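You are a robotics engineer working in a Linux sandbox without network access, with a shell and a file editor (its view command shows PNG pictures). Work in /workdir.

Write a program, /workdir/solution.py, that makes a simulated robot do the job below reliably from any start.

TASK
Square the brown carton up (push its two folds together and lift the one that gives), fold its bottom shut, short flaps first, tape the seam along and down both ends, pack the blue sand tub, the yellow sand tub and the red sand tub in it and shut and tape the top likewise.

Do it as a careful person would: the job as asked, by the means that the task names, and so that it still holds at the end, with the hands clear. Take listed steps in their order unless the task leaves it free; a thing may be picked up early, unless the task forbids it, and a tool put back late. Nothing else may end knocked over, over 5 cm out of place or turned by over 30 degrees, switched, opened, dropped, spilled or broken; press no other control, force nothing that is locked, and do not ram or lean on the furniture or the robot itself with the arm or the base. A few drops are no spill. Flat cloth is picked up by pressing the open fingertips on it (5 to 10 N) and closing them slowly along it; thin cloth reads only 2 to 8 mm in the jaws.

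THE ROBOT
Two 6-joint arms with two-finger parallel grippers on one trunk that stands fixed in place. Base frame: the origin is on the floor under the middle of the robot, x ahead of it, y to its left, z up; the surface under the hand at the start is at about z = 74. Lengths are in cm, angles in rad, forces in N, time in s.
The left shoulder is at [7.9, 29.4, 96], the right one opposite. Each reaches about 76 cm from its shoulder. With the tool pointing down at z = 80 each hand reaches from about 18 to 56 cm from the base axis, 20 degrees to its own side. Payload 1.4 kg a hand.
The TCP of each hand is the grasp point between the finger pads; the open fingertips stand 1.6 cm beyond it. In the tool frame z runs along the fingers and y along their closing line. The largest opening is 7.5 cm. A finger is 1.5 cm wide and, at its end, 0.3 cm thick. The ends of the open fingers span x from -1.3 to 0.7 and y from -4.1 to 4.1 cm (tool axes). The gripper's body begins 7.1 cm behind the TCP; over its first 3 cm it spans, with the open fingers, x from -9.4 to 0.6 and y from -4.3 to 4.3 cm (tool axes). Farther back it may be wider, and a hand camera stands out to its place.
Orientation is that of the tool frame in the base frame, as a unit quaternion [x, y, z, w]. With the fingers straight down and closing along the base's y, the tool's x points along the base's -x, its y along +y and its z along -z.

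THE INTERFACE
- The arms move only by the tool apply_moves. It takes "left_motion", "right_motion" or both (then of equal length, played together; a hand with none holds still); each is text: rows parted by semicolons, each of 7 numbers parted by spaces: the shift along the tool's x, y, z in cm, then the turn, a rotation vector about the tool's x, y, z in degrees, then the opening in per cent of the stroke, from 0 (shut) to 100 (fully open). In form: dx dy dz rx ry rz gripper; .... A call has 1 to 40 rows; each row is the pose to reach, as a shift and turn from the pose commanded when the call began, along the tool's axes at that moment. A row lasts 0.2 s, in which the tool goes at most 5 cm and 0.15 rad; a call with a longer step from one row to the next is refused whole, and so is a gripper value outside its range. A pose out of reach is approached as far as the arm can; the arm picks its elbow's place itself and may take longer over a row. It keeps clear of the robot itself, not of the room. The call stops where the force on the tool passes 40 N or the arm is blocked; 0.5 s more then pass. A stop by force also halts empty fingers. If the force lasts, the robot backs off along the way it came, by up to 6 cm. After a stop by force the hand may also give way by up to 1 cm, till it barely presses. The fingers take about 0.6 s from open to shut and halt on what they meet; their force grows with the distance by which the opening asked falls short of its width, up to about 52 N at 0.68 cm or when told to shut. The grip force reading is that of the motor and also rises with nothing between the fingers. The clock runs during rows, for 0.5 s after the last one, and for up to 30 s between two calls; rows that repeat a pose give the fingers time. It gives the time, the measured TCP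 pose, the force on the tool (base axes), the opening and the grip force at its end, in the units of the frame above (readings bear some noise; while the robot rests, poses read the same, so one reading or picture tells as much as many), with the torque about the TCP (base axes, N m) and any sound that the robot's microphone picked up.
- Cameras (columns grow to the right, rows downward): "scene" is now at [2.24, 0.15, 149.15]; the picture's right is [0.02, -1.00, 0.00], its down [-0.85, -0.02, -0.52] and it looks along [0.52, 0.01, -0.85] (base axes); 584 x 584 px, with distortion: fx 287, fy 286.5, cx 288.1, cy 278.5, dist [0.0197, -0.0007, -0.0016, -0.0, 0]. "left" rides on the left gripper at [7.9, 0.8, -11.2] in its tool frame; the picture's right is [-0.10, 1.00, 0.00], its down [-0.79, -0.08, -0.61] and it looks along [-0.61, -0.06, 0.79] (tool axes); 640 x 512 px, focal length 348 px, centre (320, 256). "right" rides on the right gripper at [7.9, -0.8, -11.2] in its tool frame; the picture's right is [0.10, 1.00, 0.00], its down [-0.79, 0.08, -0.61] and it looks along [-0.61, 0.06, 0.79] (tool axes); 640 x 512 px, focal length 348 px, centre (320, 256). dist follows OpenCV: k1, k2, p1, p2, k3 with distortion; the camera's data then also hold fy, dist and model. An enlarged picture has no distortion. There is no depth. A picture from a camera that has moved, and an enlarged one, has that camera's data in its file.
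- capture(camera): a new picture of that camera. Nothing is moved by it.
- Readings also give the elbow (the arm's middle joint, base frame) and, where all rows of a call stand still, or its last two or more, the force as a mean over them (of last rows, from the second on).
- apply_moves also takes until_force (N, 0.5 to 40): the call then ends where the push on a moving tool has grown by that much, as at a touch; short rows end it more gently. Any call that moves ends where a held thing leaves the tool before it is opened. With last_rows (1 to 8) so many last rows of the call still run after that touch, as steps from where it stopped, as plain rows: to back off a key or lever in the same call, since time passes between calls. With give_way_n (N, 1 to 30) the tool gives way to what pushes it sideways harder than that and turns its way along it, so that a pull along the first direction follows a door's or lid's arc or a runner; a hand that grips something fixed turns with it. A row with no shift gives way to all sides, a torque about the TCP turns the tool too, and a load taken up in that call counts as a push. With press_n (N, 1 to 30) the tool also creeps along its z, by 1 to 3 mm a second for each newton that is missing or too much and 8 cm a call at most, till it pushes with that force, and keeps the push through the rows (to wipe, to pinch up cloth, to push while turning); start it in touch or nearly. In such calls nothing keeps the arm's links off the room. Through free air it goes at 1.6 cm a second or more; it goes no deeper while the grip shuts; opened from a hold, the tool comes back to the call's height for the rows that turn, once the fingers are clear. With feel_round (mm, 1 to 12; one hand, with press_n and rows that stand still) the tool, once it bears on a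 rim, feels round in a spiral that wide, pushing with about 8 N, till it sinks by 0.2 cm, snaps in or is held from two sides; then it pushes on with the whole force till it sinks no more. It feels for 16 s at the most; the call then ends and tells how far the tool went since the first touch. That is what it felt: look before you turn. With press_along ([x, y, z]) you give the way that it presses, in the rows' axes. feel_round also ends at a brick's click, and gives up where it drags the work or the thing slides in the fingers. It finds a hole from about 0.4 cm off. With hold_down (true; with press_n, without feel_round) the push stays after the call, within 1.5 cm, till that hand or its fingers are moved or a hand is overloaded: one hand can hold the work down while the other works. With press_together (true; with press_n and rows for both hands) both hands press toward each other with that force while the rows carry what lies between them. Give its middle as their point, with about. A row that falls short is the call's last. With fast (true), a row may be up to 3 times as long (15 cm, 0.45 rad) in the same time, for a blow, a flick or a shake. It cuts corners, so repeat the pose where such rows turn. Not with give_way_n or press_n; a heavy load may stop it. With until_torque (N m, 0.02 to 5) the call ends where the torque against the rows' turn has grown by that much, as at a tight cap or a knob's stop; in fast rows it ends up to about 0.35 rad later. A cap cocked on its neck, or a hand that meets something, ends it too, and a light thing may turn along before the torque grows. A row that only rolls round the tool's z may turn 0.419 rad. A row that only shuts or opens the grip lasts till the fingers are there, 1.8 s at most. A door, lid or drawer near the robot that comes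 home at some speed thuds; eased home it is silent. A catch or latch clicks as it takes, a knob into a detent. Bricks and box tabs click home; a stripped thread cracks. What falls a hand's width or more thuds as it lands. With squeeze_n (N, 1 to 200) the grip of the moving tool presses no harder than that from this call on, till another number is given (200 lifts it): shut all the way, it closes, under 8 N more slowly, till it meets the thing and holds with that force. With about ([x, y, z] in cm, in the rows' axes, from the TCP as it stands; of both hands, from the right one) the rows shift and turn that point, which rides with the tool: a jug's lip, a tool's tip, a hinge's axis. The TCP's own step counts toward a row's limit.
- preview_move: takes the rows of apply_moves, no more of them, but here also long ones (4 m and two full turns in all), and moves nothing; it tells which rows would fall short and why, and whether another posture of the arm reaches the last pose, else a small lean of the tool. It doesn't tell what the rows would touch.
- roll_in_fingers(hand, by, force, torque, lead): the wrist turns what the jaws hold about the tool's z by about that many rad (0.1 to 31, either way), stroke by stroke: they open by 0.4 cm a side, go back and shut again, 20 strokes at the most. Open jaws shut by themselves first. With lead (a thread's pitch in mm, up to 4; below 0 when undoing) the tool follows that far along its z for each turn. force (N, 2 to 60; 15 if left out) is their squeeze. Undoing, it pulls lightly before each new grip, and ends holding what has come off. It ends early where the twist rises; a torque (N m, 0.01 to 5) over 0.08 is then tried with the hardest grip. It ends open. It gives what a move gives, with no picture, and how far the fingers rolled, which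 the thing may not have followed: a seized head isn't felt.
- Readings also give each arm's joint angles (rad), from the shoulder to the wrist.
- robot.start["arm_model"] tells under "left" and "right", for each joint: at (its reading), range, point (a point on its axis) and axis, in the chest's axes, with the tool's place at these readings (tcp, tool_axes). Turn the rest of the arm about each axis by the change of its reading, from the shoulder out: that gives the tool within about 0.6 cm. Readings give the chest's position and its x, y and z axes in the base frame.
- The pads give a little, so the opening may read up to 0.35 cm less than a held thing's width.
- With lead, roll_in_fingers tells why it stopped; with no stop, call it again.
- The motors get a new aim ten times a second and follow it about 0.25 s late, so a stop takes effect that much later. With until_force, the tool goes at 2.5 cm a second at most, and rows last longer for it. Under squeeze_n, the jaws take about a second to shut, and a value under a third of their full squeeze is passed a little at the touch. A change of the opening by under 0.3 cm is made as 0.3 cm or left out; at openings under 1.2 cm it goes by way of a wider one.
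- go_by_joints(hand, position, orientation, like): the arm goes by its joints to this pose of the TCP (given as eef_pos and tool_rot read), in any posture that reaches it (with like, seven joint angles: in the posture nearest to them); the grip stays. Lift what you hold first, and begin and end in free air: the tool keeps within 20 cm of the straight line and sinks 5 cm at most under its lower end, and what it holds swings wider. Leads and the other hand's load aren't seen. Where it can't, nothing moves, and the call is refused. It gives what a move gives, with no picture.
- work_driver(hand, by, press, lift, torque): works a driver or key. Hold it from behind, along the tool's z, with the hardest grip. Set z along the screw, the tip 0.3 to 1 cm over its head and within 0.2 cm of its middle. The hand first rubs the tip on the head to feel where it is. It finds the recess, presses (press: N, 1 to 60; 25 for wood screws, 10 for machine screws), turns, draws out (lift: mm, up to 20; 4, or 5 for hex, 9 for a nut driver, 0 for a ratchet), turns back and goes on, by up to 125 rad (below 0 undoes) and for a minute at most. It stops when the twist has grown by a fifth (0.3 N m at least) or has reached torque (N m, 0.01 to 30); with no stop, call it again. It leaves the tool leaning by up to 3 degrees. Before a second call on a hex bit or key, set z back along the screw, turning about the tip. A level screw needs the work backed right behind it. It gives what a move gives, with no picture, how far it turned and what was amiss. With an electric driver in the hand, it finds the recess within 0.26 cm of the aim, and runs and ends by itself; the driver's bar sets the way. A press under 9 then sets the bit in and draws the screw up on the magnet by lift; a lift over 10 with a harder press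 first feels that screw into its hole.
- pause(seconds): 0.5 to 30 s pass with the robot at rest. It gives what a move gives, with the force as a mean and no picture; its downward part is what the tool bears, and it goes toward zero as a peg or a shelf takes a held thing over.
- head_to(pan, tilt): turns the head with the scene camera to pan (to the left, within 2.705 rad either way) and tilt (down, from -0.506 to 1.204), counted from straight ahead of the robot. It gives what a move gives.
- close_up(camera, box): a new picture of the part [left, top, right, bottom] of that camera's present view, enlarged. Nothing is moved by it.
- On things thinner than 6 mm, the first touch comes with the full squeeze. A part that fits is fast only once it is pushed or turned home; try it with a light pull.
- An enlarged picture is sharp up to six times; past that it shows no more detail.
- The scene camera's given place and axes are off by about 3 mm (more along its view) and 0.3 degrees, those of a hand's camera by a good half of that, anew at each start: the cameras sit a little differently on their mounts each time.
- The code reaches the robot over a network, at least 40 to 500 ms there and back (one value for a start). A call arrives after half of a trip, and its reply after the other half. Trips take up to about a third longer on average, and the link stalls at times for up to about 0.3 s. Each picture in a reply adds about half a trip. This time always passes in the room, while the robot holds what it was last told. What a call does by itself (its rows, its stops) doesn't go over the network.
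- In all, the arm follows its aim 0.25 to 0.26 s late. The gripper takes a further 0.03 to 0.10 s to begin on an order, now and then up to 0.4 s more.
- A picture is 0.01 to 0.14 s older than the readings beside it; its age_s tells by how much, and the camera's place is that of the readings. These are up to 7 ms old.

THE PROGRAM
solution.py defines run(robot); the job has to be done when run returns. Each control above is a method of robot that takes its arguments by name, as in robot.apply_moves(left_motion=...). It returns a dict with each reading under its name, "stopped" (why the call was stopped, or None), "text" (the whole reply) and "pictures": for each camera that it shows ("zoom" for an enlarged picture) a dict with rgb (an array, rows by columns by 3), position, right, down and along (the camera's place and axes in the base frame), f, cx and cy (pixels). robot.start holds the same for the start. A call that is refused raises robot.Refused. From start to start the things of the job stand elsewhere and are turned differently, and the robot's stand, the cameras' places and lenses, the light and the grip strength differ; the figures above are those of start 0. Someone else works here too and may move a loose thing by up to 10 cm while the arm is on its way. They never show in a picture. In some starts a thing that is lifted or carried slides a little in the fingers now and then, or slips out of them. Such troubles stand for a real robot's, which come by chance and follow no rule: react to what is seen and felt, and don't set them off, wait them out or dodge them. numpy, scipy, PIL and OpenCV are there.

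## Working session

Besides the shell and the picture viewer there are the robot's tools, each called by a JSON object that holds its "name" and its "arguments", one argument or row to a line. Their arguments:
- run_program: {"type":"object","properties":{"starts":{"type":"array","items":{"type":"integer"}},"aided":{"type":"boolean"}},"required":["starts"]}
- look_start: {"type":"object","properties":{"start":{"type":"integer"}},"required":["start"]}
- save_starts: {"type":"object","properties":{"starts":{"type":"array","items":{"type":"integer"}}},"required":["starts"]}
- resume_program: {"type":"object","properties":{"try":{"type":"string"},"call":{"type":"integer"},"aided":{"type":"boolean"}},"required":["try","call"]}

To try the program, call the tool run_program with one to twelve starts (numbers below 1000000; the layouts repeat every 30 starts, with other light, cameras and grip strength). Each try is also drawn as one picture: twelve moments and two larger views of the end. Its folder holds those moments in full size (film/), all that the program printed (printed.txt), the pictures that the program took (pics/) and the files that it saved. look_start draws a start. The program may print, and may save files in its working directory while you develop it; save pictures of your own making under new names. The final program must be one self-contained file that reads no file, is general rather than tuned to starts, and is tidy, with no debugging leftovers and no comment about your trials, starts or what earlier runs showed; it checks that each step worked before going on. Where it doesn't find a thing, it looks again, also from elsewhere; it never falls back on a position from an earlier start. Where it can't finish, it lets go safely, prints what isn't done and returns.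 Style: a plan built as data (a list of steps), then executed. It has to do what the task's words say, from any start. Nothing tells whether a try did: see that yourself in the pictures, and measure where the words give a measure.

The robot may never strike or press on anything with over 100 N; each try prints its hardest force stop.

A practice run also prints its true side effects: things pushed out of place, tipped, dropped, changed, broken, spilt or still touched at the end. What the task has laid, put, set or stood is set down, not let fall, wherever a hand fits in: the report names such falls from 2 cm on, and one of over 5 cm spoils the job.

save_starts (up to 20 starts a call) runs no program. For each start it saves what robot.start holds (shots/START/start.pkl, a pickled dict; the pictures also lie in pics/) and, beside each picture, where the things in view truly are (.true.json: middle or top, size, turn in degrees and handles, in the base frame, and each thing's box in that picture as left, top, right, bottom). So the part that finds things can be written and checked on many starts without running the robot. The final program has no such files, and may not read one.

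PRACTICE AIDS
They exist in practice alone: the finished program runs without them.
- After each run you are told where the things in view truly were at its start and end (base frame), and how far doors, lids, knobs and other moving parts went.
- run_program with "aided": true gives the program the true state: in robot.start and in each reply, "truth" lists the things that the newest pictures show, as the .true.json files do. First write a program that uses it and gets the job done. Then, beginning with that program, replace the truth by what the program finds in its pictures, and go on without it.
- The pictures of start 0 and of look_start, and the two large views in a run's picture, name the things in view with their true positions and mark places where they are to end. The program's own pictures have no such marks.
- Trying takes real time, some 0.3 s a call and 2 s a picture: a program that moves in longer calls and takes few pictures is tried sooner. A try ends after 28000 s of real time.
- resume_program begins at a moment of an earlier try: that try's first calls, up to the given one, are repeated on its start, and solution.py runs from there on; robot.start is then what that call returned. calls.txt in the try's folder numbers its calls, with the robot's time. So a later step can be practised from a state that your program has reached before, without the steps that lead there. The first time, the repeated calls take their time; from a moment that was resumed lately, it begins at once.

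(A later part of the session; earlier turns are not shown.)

View /workdir/tmp/v.png

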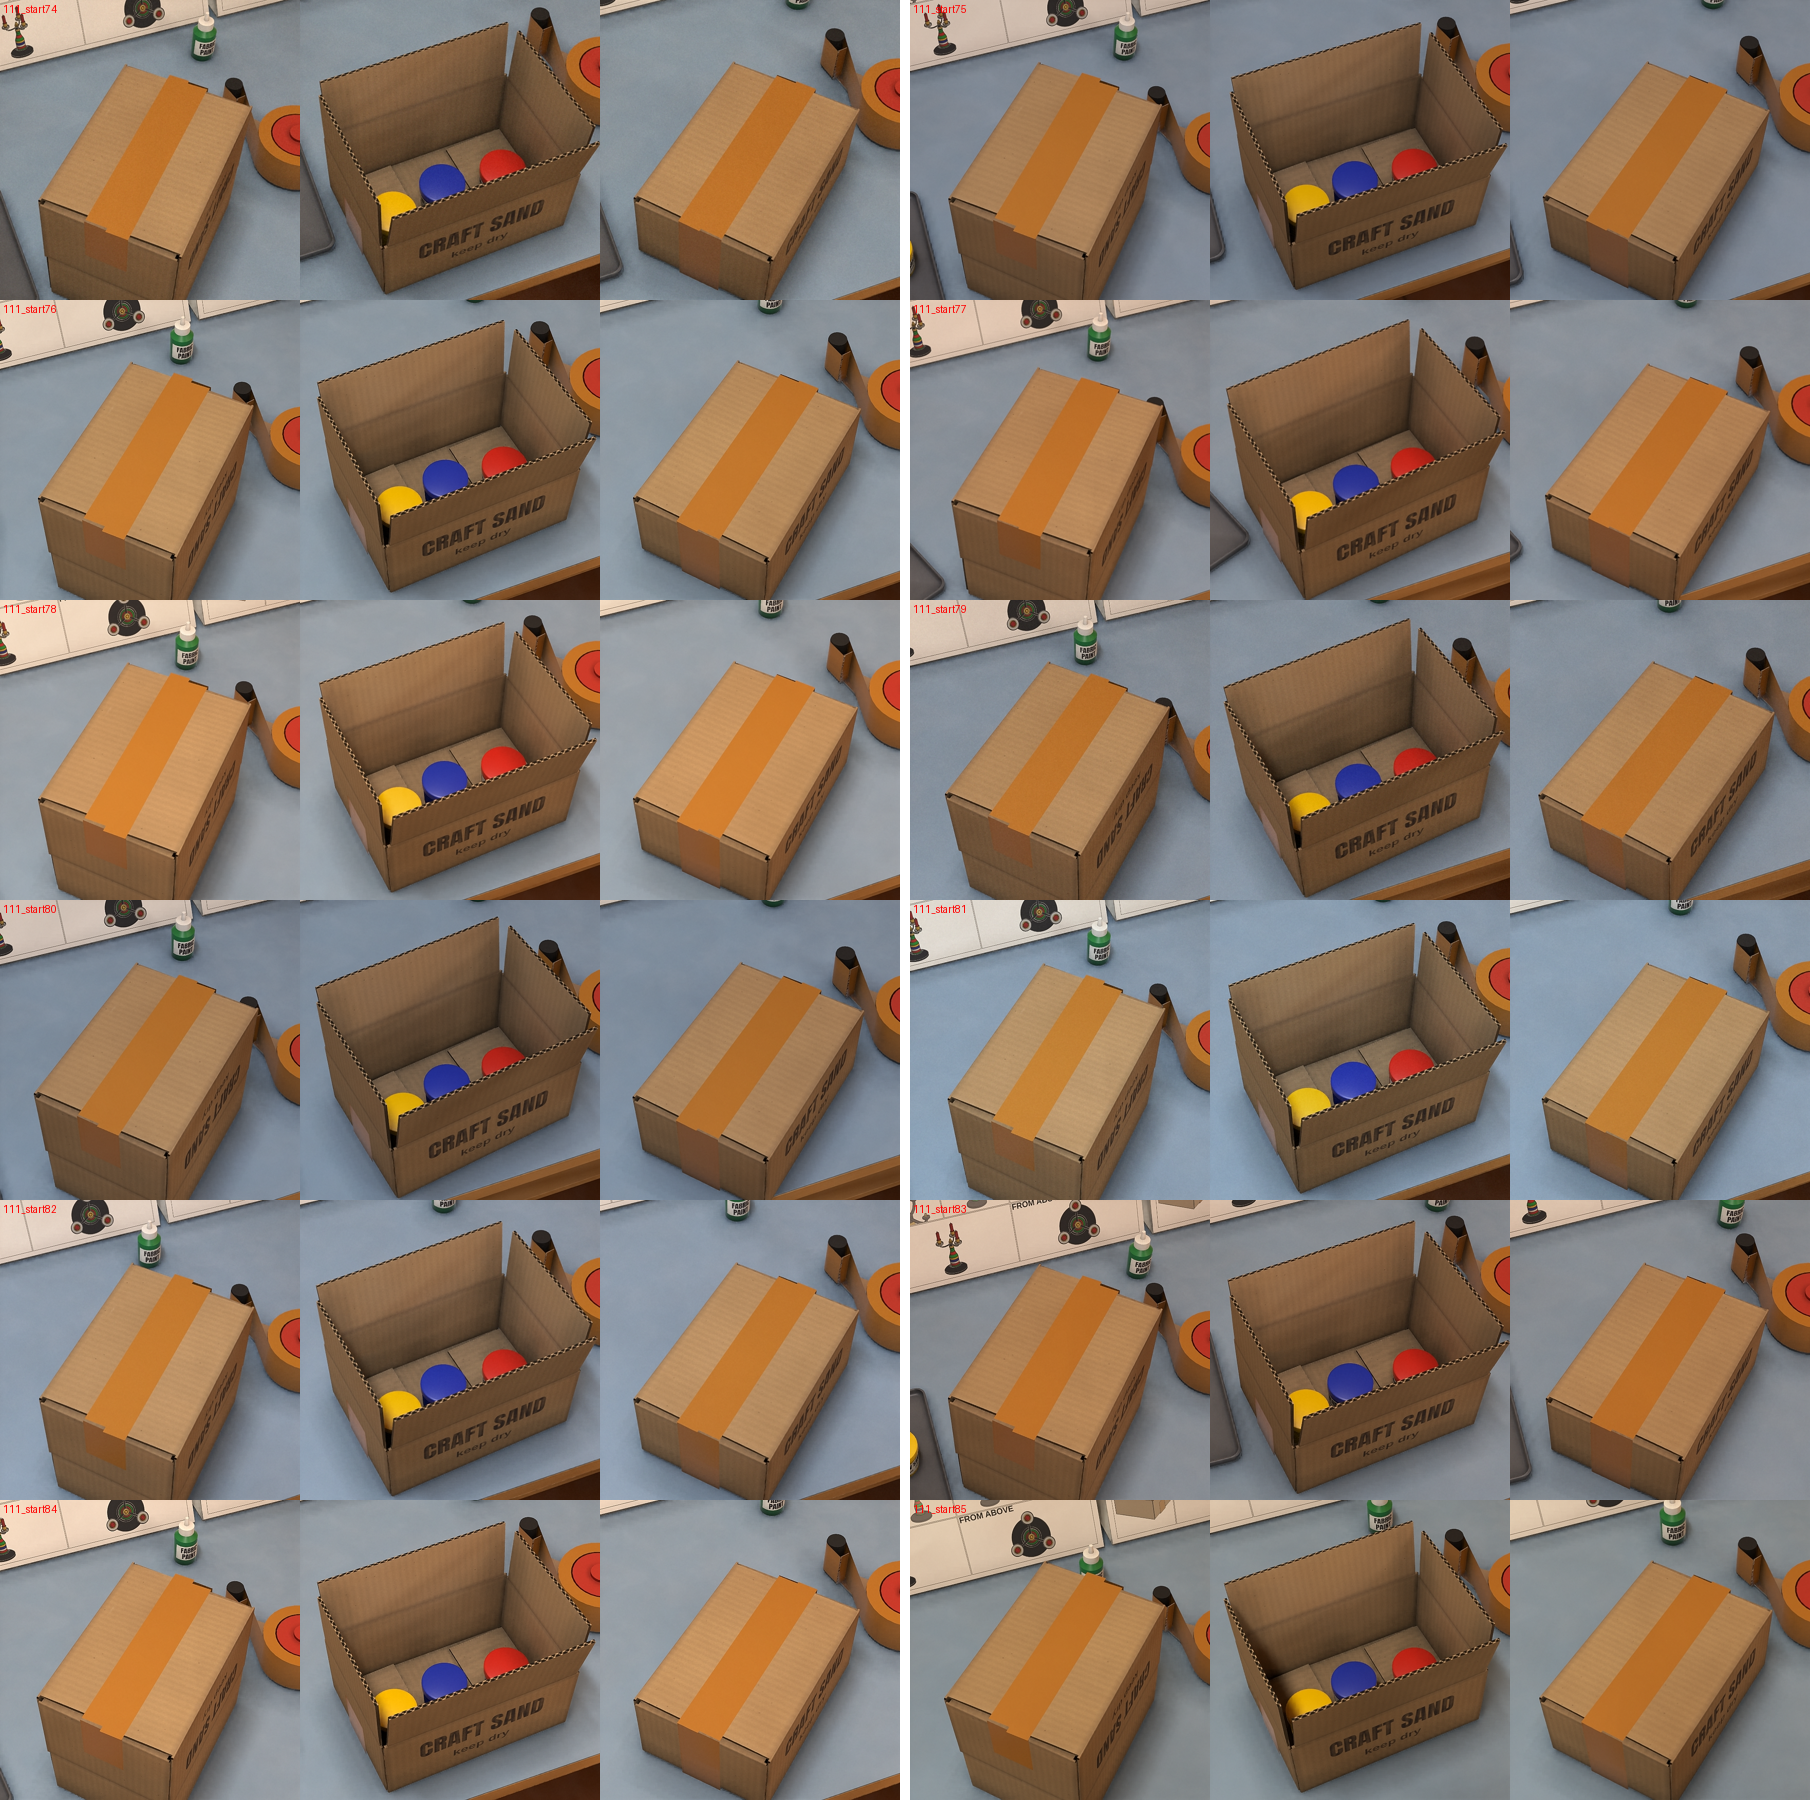

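```bash
cd /workdir && cat src/e_pack.py
```

```text
# ---------------------------------------------------------------- packing

PAD = vec(-0.5, 0, 0.4)
BELOW_LID = 1.0
UNFIT, EASY = -1.3, 0.5

# The hand is nearly as long as the carton's opening, so it leans for the two outer places.
Slot = namedtuple('Slot', 'along across azimuth tilt')
SLOTS = dict(blue=Slot(0.1, 0.4, 0, 0), yellow=Slot(6.7, -1, 0, 38), red=Slot(-6.7, -1.2, -165, 38))


def at_tub(lid, R, above=0.0, grip=None):
    return Way(lid + (above - BELOW_LID) * Z, R, grip)


def in_the_way(job, colour):
    return {name: block for name, block in job.rig.blocks.items() if name not in (colour, 'tray', 'table')}


def tub_grasp(job, arm, colour, lid, tilt):
    """The merit of the best tool axes with this tilt for a tub whose lid is at this place, and those axes.

    Below 0 the fingers brush another tub or the arm is near a limit; UNFIT cannot be done at all.
    """
    blocks = in_the_way(job, colour)
    bearing = heading(lid - arm.points[0])

    def merit(R):
        q, margin = arm.solve(at_tub(lid, R).p - R @ PAD, R)
        if margin < 0.05:
            return UNFIT
        margin = min(margin, arm.ik(at_tub(lid, R, 6).p - R @ PAD, R, q)[1])
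        balls = arm.balls(q, 100)
        gaps = [(block.gap(balls).min(), name in COLOURS) for name, block in blocks.items()]
        return max(UNFIT, min(3, (margin - 0.15) * 8, *(gap - 0.3 if soft or gap > 0.3 else UNFIT for gap, soft in gaps)))

    options = [lean(bearing + off, tilt) for off in sorted(range(-90, 91, 15), key=abs)]
    return max(((merit(R), R) for R in options), key=lambda option: option[0])


def find_toppled_tub(view, evidence, lid):
    """Where a tub lies on its side in a hand's picture, or None if it looks more like one that stands."""
    whole = np.zeros(evidence.shape, np.uint8)
    paint(whole, np.argwhere(largest_patch(evidence > 0))[:, ::-1])
    evidence = evidence_of(whole > 0, evidence == 0)
    values, misfit = fit_outline(view, evidence, lambda v: tub_shape(lid + level(v, 0.4), turn(toward(v[2]), 90)),
                                 [vec(0, 0, yaw) for yaw in range(0, 360, 20)], (0.5, 0.5, 10))
    log('   LYING', f1(values), '%.3f standing %.3f' % (misfit, outline_misfit(view, evidence, tub_shape(lid))))  #DEV
    if misfit < min(0.15, 0.85 * outline_misfit(view, evidence, tub_shape(lid))):
        return lid + level(values, 0)


def find_tub(view, mask, lid):
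    """Where a tub is in a hand's picture. Its lid is all of one colour, but a label covers some of its body."""
    evidence = evidence_of(mask, silhouette(view, [cylinder(lid - 2 * Z, TUB_RADIUS + 1.5, TUB_HEIGHT + 2)]) == 0)
    coloured = np.maximum(evidence, 0)

    def penalty(shift):
        return outline_misfit(view, coloured, tub_shape(lid + shift)) + shift ** 2 @ (0.02, 0.02, 0.06)

    shift = fit_outline(view, evidence, lambda shift: tub_shape(lid + shift)[:1], [np.zeros(3)], (0.5, 0.5, 0.3), penalty)[0]
    cover = cv2.mean(coloured, silhouette(view, tub_shape(lid + shift)[:1]))[0]
    log('   HAND tub', f1(shift), 'cover %.2f' % cover)  #DEV
    pickle.dump((view.__dict__, mask, lid, DEV.get('fresh')), open('tub_%04d.pkl' % DEV['time'], 'wb'))  #DEV
    toppled = find_toppled_tub(view, evidence, lid + shift)
    place = lid + shift if toppled is None else level(toppled, lid[2])
    if norm(place - lid) > 2.2 or toppled is None and cover < 0.7:
        raise Trouble('the tub has been moved')
    return place


def take_tub(job, arm, colour, lid, R):
    """Come over a tub, centre the fingers on it by the hand's own camera, and lift it."""
    rig = job.rig
    arm.point = PAD
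    rig.travel(arm, at_tub(lid, R, 6, 100))
    view = rig.look(arm.name)
    seen = find_tub(view, Colours(view, job.table).tub(colour), lid)
    rig.move(**{arm.name: [at_tub(seen, R, 3.5), at_tub(seen, R)]}, step=1.5)
    rig.move(**{arm.name: Way(grip=0)}, hold=2)
    if not 3.6 < arm.width < 6.6:
        raise Trouble('the %s hand has missed the %s tub' % (arm.name, colour))
    del rig.blocks[colour]
    arm.take(1.0, PAD, np.array([[*(PAD - (TUB_HEIGHT / 2 - BELOW_LID) * R[2]), 3.1]]), partial(set_tub_down, job, arm, colour, seen, R))
    rig.move(**{arm.name: at_tub(seen, R, 6)}, step=1.5)


def set_tub_down(job, arm, colour, lid, R):
    rig = job.rig
    rig.travel(arm, at_tub(lid, R, 5))
    rig.move(**{arm.name: at_tub(lid, R, -0.3)}, step=1)
    arm.release()
    rig.move(**{arm.name: Way(grip=100)}, hold=2)
    rig.move(**{arm.name: at_tub(lid, R, 6)})
    rig.blocks[colour] = tub_block(lid)


def passing_places(job, colour, tilt):
    """Free places for a tub that the right hand may reach with this tilt: the best few on either side of the carton."""
    places = []
    for x, y in product(np.arange(job.edge + 3.5, 52, 2), range(-46, 11, 2)):
        ball = np.array([[x, y, TABLE, TUB_RADIUS]])
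        inside = on_tray(job, ball[0, :3], 4.5)
        room = min(block.gap(ball).min() for block in in_the_way(job, colour).values())
        far = norm((ball[0, :3] - job.rig.right.points[0])[:2])
        if (inside or job.rig.blocks['tray'].gap(ball)[0] > 1.2) and room > 2 and far < 49 + 0.35 * tilt:
            places.append((0.2 * math.hypot(x - 38, y) - 0.5 * min(room, 7), vec(x, y, TABLE + TUB_HEIGHT + TRAY_FLOOR * inside)))
    places = [place for _, place in sorted(places, key=lambda p: p[0])]
    return [p for p in places if p[1] > job.box.centre[1]][:10] + [p for p in places if p[1] < job.box.centre[1]][:10]


def best_pass(job, colour, takes, onward_tilt):
    """The merit of the best way to put a tub where the right hand can take it with this tilt, and that way."""
    best, choice = UNFIT, None
    enough = min(1.5, max(merit for _, _, merit, _ in takes))
    for place in passing_places(job, colour, onward_tilt):
        if best >= enough:
            break
        onward = tub_grasp(job, job.rig.right, colour, place, onward_tilt)[0]
        for arm, tilt, merit, take in takes:
            if min(onward, merit) > best:
                other, put = tub_grasp(job, arm, colour, place, tilt)
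                if other > best:
                    best, choice = min(onward, merit, other), (arm, take, place, put)
    return best, choice


def fetch_tub(job, colour):
    """Get a tub into the right hand, with the tilt for its slot. Where that is not easy, it is first put elsewhere."""
    right, tilt = job.rig.right, SLOTS[colour].tilt
    for passes in range(3):
        lid = see_tub(job, colour)
        direct, R = tub_grasp(job, right, colour, lid, tilt)
        log('   direct', colour, direct)  #DEV
        merit = UNFIT
        if direct < EASY - passes:
            takes = [(arm, t, *tub_grasp(job, arm, colour, lid, t)) for arm in job.rig.arms.values() for t in (20, 35, 5, 50)]
            merit, choice = best_pass(job, colour, takes, tilt)
            if max(merit, direct) == UNFIT:
                merit, choice = best_pass(job, colour, takes, 35)
        if max(merit, direct) == UNFIT:
            break
        if direct >= merit:
            return take_tub(job, right, colour, lid, R)
        arm, take, place, put = choice
        log('   pass', colour, arm.name, f1(lid), f1(place), merit)  #DEV
        take_tub(job, arm, colour, lid, take)
        set_tub_down(job, arm, colour, place, put)
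        park(job, arm.name)
    raise Trouble('the right hand cannot take the %s tub' % colour)


def pack(job, colour):
    """Set a tub down in the carton."""
    rig, arm, slot = job.rig, job.rig.right, SLOTS[colour]
    box = see_box(job)
    for other in COLOURS[COLOURS.index(colour) + 1:]:
        see_tub(job, other)
    fetch_tub(job, colour)

    def inside(height, shift=0.0, forward=0):
        place = level(box.centre + (slot.along + shift) * box.s + slot.across * box.n, TABLE + 2 * BOARD + TUB_HEIGHT)
        return at_tub(place, turn(box.s, -forward) @ lean(box.yaw + slot.azimuth, slot.tilt), height)

    aside = 0 if slot.tilt else 1
    way = [inside(20, -2.3 * aside - 0.4 * slot.along, 15), inside(14, -2.3 * aside, 8), inside(6.3, -2.3 * aside),
           inside(5.3, 0.4 * aside), inside(2.5, 0.4 * aside)]
    rig.travel(arm, way[0])
    confirm_box(job)
    rig.move(right=way[1:], step=1.5)
    rig.move(right=inside(-0.3), step=0.8)
    carton_fit()  #DEV
    arm.release()
    rig.move(right=Way(grip=88), hold=2)
    rig.move(right=way[::-1], step=2)
    park(job, 'right')
    log('   TUB', TRUTH.get(colour + ' sand tub', {}).get('centre'), TRUTH.get(colour + ' sand tub', {}).get('tilt'))  #DEV


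def is_packed(job, colour):
    """Look for a tub in the carton. The near wall hides a part of that, so look again from above."""
    rig, box = job.rig, see_box(job)

    def shows(view):
        opening = silhouette(view, [cuboid(box.rim, (HALF_LENGTH, HALF_WIDTH, 0), turn(Z, box.yaw).T)]) > 0
        scale = view.scale(box.centre)
        patch = ndimage.binary_opening(Colours(view, job.table).lid(colour) & opening, iterations=math.ceil(0.3 * scale))
        log('   PACKED', colour, '%.1f' % (patch.sum() / scale ** 2))  #DEV
        return patch.sum() > 3.5 * scale ** 2

    if shows(rig.zoom(box.rim, 16)):
        return True
    rig.travel(rig.right, Way(box.rim + 13 * Z - 3 * box.s + 2 * box.n, turn(box.s, -15) @ lean(box.yaw), 100))
    view = rig.look('right')
    park(job, 'right')
    return shows(view)
```

```bash
cd /workdir && grep -n "OFF \(0\.[89]\|[1-9]\)" -B2 -A2 runs/111_*/log.txt | cut -c1-190 | head -70; sed -n 505,545p runs/111_start85/log.txt | cut -c1-150 | grep -v "ANG\|BOX\|OFF"
```

```text
runs/111_start75/log.txt-788-t1198 r (48.9 -55.4 80.6) e(0.2 -0.2 -0.2) w2.2 
runs/111_start75/log.txt-789-t1200 r (56.2 -56.1 81.6) e(0.5 -0.3 0.6) w2.2 
runs/111_start75/log.txt:790:   OFF 0.85
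runs/111_start75/log.txt-791-   RENEW right (0.2 -0.2 0.1) 
runs/111_start75/log.txt-792-t1203 r (56.2 -56.1 77.1) e(0.3 -0.2 0.7) w2.2 
--
runs/111_start77/log.txt-519-t932 l (22.0 42.1 96.9) e(-0.0 0.0 0.0) w3.8 r (54.4 5.5 88.9) e(-0.0 0.0 0.0) w0.0 
runs/111_start77/log.txt-520-t940 r (20.0 -50.0 97.0) e(0.3 -0.3 0.9) w0.0 
runs/111_start77/log.txt:521:   OFF 0.97
runs/111_start77/log.txt-522-   RENEW right (-0.0 -0.0 -0.0) 
runs/111_start77/log.txt-523-   BOX upright (50.4 -21.1 99.1 90.6 -12.0 -8.0 0.0 0.0) misfit 0.03 err (0.5 0.0 0.1) yaw 0.3 skew 89
--
runs/111_start77/log.txt-829-t1471 l (44.0 -16.9 88.4) e(0.2 -0.4 0.5) w0.0 
runs/111_start77/log.txt-830-t1474 l (51.0 -15.1 87.9) e(-0.2 0.2 -1.0) w0.0 
runs/111_start77/log.txt:831:   OFF 1.03
runs/111_start77/log.txt-832-   RENEW left (-0.1 0.0 -0.4) 
runs/111_start77/log.txt-833-t1476 l (51.0 -15.1 84.4) e(0.5 -0.2 1.6) w0.0 
--
runs/111_start77/log.txt-896-t1559 r (49.4 -56.6 80.6) e(0.0 0.2 -0.1) w2.2 
runs/111_start77/log.txt-897-t1562 r (64.6 -55.3 81.6) e(0.5 -0.8 0.9) w2.2 
runs/111_start77/log.txt:898:   OFF 1.25
runs/111_start77/log.txt-899-   RENEW right (0.1 -0.1 -0.2) 
runs/111_start77/log.txt-900-t1564 r (64.6 -55.3 77.1) e(0.3 -0.3 0.9) w2.2 
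--
runs/111_start78/log.txt-809-t1292 r (48.7 -55.2 80.6) e(0.2 0.1 -0.1) w2.2 
runs/111_start78/log.txt-810-t1294 r (55.0 -56.5 81.6) e(1.5 -0.5 1.8) w2.2 
runs/111_start78/log.txt:811:   OFF 2.37
runs/111_start78/log.txt-812-   RENEW right (0.6 -0.1 1.4) 
runs/111_start78/log.txt-813-t1297 r (55.0 -56.5 77.1) e(2.9 -1.1 2.5) w2.2 
--
runs/111_start80/log.txt-515-t844 l (22.2 42.0 97.1) e(-0.0 0.0 0.0) w3.8 r (50.4 13.0 84.4) e(0.0 0.0 0.0) w0.0 
runs/111_start80/log.txt-516-t852 r (20.0 -50.0 97.0) e(-0.0 -0.1 0.8) w0.0 
runs/111_start80/log.txt:517:   OFF 0.81
runs/111_start80/log.txt-518-   RENEW right (-0.1 0.0 0.0) 
runs/111_start80/log.txt-519-   BOX upright (49.9 -20.7 100.1 90.9 -12.0 -8.0 0.0 0.0) misfit 0.03 err (-0.2 -0.4 0.1) yaw -0.1 skew 88
--
runs/111_start82/log.txt-775-t1203 r (53.2 -52.4 96.8) e(-0.2 -0.2 0.3) w2.2 
runs/111_start82/log.txt-776-t1205 r (48.4 -54.8 82.3) e(-0.1 -0.0 0.8) w2.2 
runs/111_start82/log.txt:777:   OFF 0.81
runs/111_start82/log.txt-778-   RENEW right (0.0 0.1 0.4) 
runs/111_start82/log.txt-779-t1207 r (48.4 -54.8 77.8) e(0.3 0.0 0.6) w2.2 
--
runs/111_start84/log.txt-806-t1218 r (48.5 -55.0 80.6) e(0.1 0.2 -0.2) w2.2 
runs/111_start84/log.txt-807-t1220 r (58.9 -59.4 81.6) e(0.5 -0.3 0.8) w2.2 
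runs/111_start84/log.txt:808:   OFF 0.99
runs/111_start84/log.txt-809-   RENEW right (0.4 -0.2 0.5) 
runs/111_start84/log.txt-810-t1222 r (58.9 -59.4 77.1) e(0.3 -0.2 0.7) w2.2 
t894 l (35.7 6.0 76.9) e(0.1 -0.1 0.5) w5.0 
t896 l (35.7 6.0 76.9) e(-0.1 0.0 0.0) w7.5 
t897 l (35.7 6.0 83.2) e(-0.1 0.1 -0.4) w7.5 
t903 l (22.0 42.0 97.0) e(0.1 0.0 0.1) w7.5 
   SEEN blue sand tub [0.97, 0.96] (36.4 5.6) err (0.0 -0.2)
   direct blue 1.6155299025705159
t913 r (37.7 5.9 89.2) e(0.1 -0.0 -0.0) w7.5 
t914 r (36.4 5.6 83.2) e(-0.1 0.1 0.1) w7.5 
   HAND tub (-5.6 4.0 1.7) cover 0.00
TROUBLE nothing of the colour sought is in view [('pack', 1898), ('fetch_tub', 1883), ('take_tub', 1817), ('find_tub', 1804), ('find_toppled_tub', 178
   BENT 0
t917 l (22.1 42.0 97.0) e(0.0 -0.0 -0.0) w7.5 r (36.4 5.7 83.3) e(-0.1 -0.0 0.0) w7.5 
t926 r (33.5 -40.0 95.9) e(0.2 0.1 -0.1) w7.5 
t929 r (20.0 -50.0 97.0) e(0.2 -0.1 -0.1) w7.5 
   PACKED blue 0.0
t937 r (49.1 -18.1 97.4) e(-0.2 -0.1 -0.1) w7.5 
t944 r (20.0 -50.0 97.0) e(0.2 0.0 -0.1) w7.5 
   PACKED blue 0.0
FAILED 18 pack the blue tub
== 18 pack the blue tub
   SEEN yellow sand tub [0.96] (47.4 14.7) err (0.1 -0.1)
   SEEN red sand tub [0.98] (53.3 21.8) err (-0.2 -0.2)
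   SEEN blue sand tub [1.0, 1.0] (42.6 1.2) err (-0.1 -0.1)
   direct blue -1.3
   pass blue left (42.6 1.2 78.2) (35.7 6.0 78.2) 2.0888975358649864
t952 l (42.6 1.2 83.2) e(-0.2 0.1 -0.2) w7.5 
   HAND tub (-0.3 0.6 0.0) cover 0.97
   LYING (0.3 -0.2 124.6) 0.217 standing 0.229
t955 l (42.3 1.7 77.2) e(-0.2 -0.0 0.1) w7.5 
t957 l (42.3 1.7 77.2) e(-0.1 -0.1 0.1) w5.0 
```

```bash
cd /workdir && sed -n 796,830p runs/111_start78/log.txt | cut -c1-190; echo; sed -n 826,838p runs/111_start77/log.txt | cut -c1-190; for s in 74 79 80; do grep -A3 "87.[89]) e" runs/111_start$s/log.txt | grep " l (" | tail -3| cut -c1-120; done; ls runs/111_start78/film
```

```text
   SEEN red tape gun  (51.1 -48.6) err (-0.7 0.6) 0.3
   GUN (0, 0) (52.6 -45.0 53.4) misfit 0.12
   SEEN red tape gun  (51.1 -48.6) err (-0.7 0.6) 0.4
MARK 27 1278.4
== 28 put the gun back
   GUN (0, 0) (52.6 -45.0 53.3) misfit 0.12
   SEEN red tape gun  (51.1 -48.6) err (-0.7 0.6) 0.3
   MOVE (11.1 14.9 -53.9) (65.1 -52.7 76.9) 6 (0, 0)
t1287 r (47.1 -56.8 83.2) e(0.0 -0.1 0.1) w6.0 
   OFF 0.19
   HAND gun [11 11 11 12 12 12 11 12 12] (-0.2 -0.2 -0.2 -0.3 -0.3 -0.3 -0.2 -0.3 -0.3)
t1289 r (48.7 -55.2 76.6) e(0.1 -0.0 0.3) w6.0 
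t1290 r (48.7 -55.2 76.6) e(-0.0 -0.0 0.2) w2.2 
t1292 r (48.7 -55.2 80.6) e(0.2 0.1 -0.1) w2.2 
t1294 r (55.0 -56.5 81.6) e(1.5 -0.5 1.8) w2.2 
   OFF 2.37
   RENEW right (0.6 -0.1 1.4) 
t1297 r (55.0 -56.5 77.1) e(2.9 -1.1 2.5) w2.2 
   F r miss (-2.7 1.1 -2.1) extra (0.0 0.0 0.0)
   F r miss (-2.6 1.0 -1.1) extra (0.0 0.0 -1.7)
t1300 r (57.6 -57.5 77.4) e(0.2 -0.2 1.1) w6.0 
t1302 r (52.7 -56.7 83.2) e(-0.2 0.1 -0.3) w6.0 
t1307 r (20.0 -50.0 97.0) e(0.3 -0.0 0.0) w6.0 
   OFF 0.32
   GUN (0, 0) (67.1 -52.8 6.7) misfit 0.05
   SEEN red tape gun  (63.4 -54.2) 
   GUN (0, 0) (67.1 -52.8 6.9) misfit 0.05
   SEEN red tape gun  (63.4 -54.2) 
MARK 28 1307.2
   BENT 3.5 r (57.6 -57.5 77.4) [-0.51, 1.36, 0.42, 0.94, 1.38, -0.62]

t1465 (1.6 1.2) -> s 1.38 z 1.23 n 0.18  
t1466 (1.6 0.5 0.0 0.5 6.0) -> s 2.10 z 0.17 n -0.25  rip
t1468 (7.1 0.2 0.0 0.5 6.0) -> s 6.60 z 0.18 n -0.04  rip
t1471 l (44.0 -16.9 88.4) e(0.2 -0.4 0.5) w0.0 
t1474 l (51.0 -15.1 87.9) e(-0.2 0.2 -1.0) w0.0 
   OFF 1.03
   RENEW left (-0.1 0.0 -0.4) 
t1476 l (51.0 -15.1 84.4) e(0.5 -0.2 1.6) w0.0 
t1479 l (51.5 -15.3 86.0) e(0.2 0.1 -0.9) F(0.0 0.0 -12.0)lag 7.4*0.75 w0.0 
   ANG Bbf=90 Btf=90 Bw=91 fbf=90 ftf=90 lbf=90 ltf=90 lw=89 rbf=90 rtf=90 rw=89 [56.2, -19.7, 79.2] -50.0 90
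t1481 (11.0 0.2 -18.3 0.3 6.0) -> s 10.57 z 0.31 n 0.27  rip
t1483 (15.3 0.3 -36.7 0.3 6.0) -> s 15.01 z 0.36 n 0.19  rip
t1485 (19.5 0.4 -55.0 0.3 6.0) -> s 19.51 z 0.34 n -0.13  rip
t1292 l (48.0 -18.0 87.9) e(0.2 0.1 0.2) w0.0 
t1294 l (48.0 -18.0 84.4) e(0.3 -0.2 0.9) w0.0 
t1296 l (48.3 -18.3 85.4) e(0.2 0.2 -0.5) F(0.0 0.0 -12.0)lag 8.5*0.90 w0.0 
t1176 l (51.4 -10.5 87.9) e(0.0 0.1 0.4) w0.0 
t1177 l (51.4 -10.5 84.4) e(0.2 0.0 0.8) w0.0 
t1179 l (51.6 -10.5 85.3) e(0.1 0.2 -0.5) F(0.0 0.0 -12.0)lag 8.4*1.00 w0.0 
t1288 l (50.4 -12.6 87.9) e(0.1 0.1 0.3) w0.0 
t1290 l (50.4 -12.6 84.4) e(0.2 -0.1 0.8) w0.0 
t1292 l (50.6 -12.7 85.3) e(-0.0 0.1 -0.4) F(0.0 0.0 -12.0)lag 8.6*0.90 w0.0 
00_0s.png
01_176s.png
02_531s.png
03_676s.png
04_775s.png
05_922s.png
06_990s.png
07_1134s.png
08_1154s.png
09_1195s.png
10_1307s.png
11_1309s.png
```

```bash
cd /workdir; ls; md5sum solution.py tmp/final_v1.py; wc -l src/*.py; cat dev/final.sh
```

```text
__pycache__
dev
pics
py
runs
shots
solution.py
src
src_066
src_072
start0
tmp
b58446e77dd3b0487c866c003fe6b5bc  solution.py
b58446e77dd3b0487c866c003fe6b5bc  tmp/final_v1.py
   540 src/a_base.py
    57 src/b_things.py
   212 src/c_see.py
    83 src/c_true.py
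   340 src/c_work.py
   398 src/d_carton.py
   107 src/dev.py
   198 src/e_pack.py
   366 src/e_tape.py
   118 src/f_plan.py
    61 src/t_truth.py
     3 src/z_dev.py
  2483 total
#!/bin/bash
# final build: no dev lines
cd /workdir; cat src/a_base.py src/b_things.py src/c_see.py src/c_true.py src/c_work.py src/d_carton.py src/e_pack.py src/e_tape.py src/f_plan.py | grep -v '#DEV' > ${1:-solution.py}
python3 -m py_compile ${1:-solution.py} && wc -l ${1:-solution.py}
python3 - ${1:-solution.py} <<'P'
import ast,sys,re,builtins,collections
src=open(sys.argv[1]).read(); tree=ast.parse(src)
loads=collections.Counter(n.id for n in ast.walk(tree) if isinstance(n,ast.Name) and isinstance(n.ctx,ast.Load))
attrs=collections.Counter(n.attr for n in ast.walk(tree) if isinstance(n,ast.Attribute) and isinstance(n.ctx,ast.Load))
top=set()
for n in tree.body:
    if isinstance(n,(ast.FunctionDef,ast.ClassDef)): top.add(n.name)
    elif isinstance(n,ast.Assign):
        for t in n.targets:
            top|={m.id for m in ast.walk(t) if isinstance(m,ast.Name) and isinstance(m.ctx,ast.Store)}
    elif isinstance(n,(ast.Import,ast.ImportFrom)): top|={(a.asname or a.name) for a in n.names}
print('unused top:',sorted(t for t in top if not loads[t] and t!='run'))
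print('unused methods:',[m.name for c in tree.body if isinstance(c,ast.ClassDef) for m in c.body if isinstance(m,ast.FunctionDef) and not attrs[m.name] and m.name!='__init__'])
print('unused attrs:',sorted({n.attr for n in ast.walk(tree) if isinstance(n,ast.Attribute) and isinstance(n.ctx,ast.Store) and not attrs[n.attr]}))
stores={n.id for n in ast.walk(tree) if isinstance(n,ast.Name) and isinstance(n.ctx,ast.Store)}|{a.arg for n in ast.walk(tree) if isinstance(n,ast.arguments) for a in n.args+n.kwonlyargs+[x for x in (n.vararg,n.kwarg) if x]}|{n.name for n in ast.walk(tree) if isinstance(n,(ast.FunctionDef,ast.ExceptHandler))}
print('undefined:',sorted(n for n in loads if n not in top|stores and not hasattr(builtins,n)))
for f in ast.walk(tree):
    if isinstance(f,ast.FunctionDef):
        l={n.id for n in ast.walk(f) if isinstance(n,ast.Name) and isinstance(n.ctx,ast.Load)}
        s={n.id for n in ast.walk(f) if isinstance(n,ast.Name) and isinstance(n.ctx,ast.Store)}|{a.arg for a in f.args.args}
        u=s-l-{'_','self'}
        if u: print('unused in',f.name,u)
print('longest',max(map(len,src.split('\n'))), 'over 140:',sum(len(l)>140 for l in src.split('\n')))
P
```

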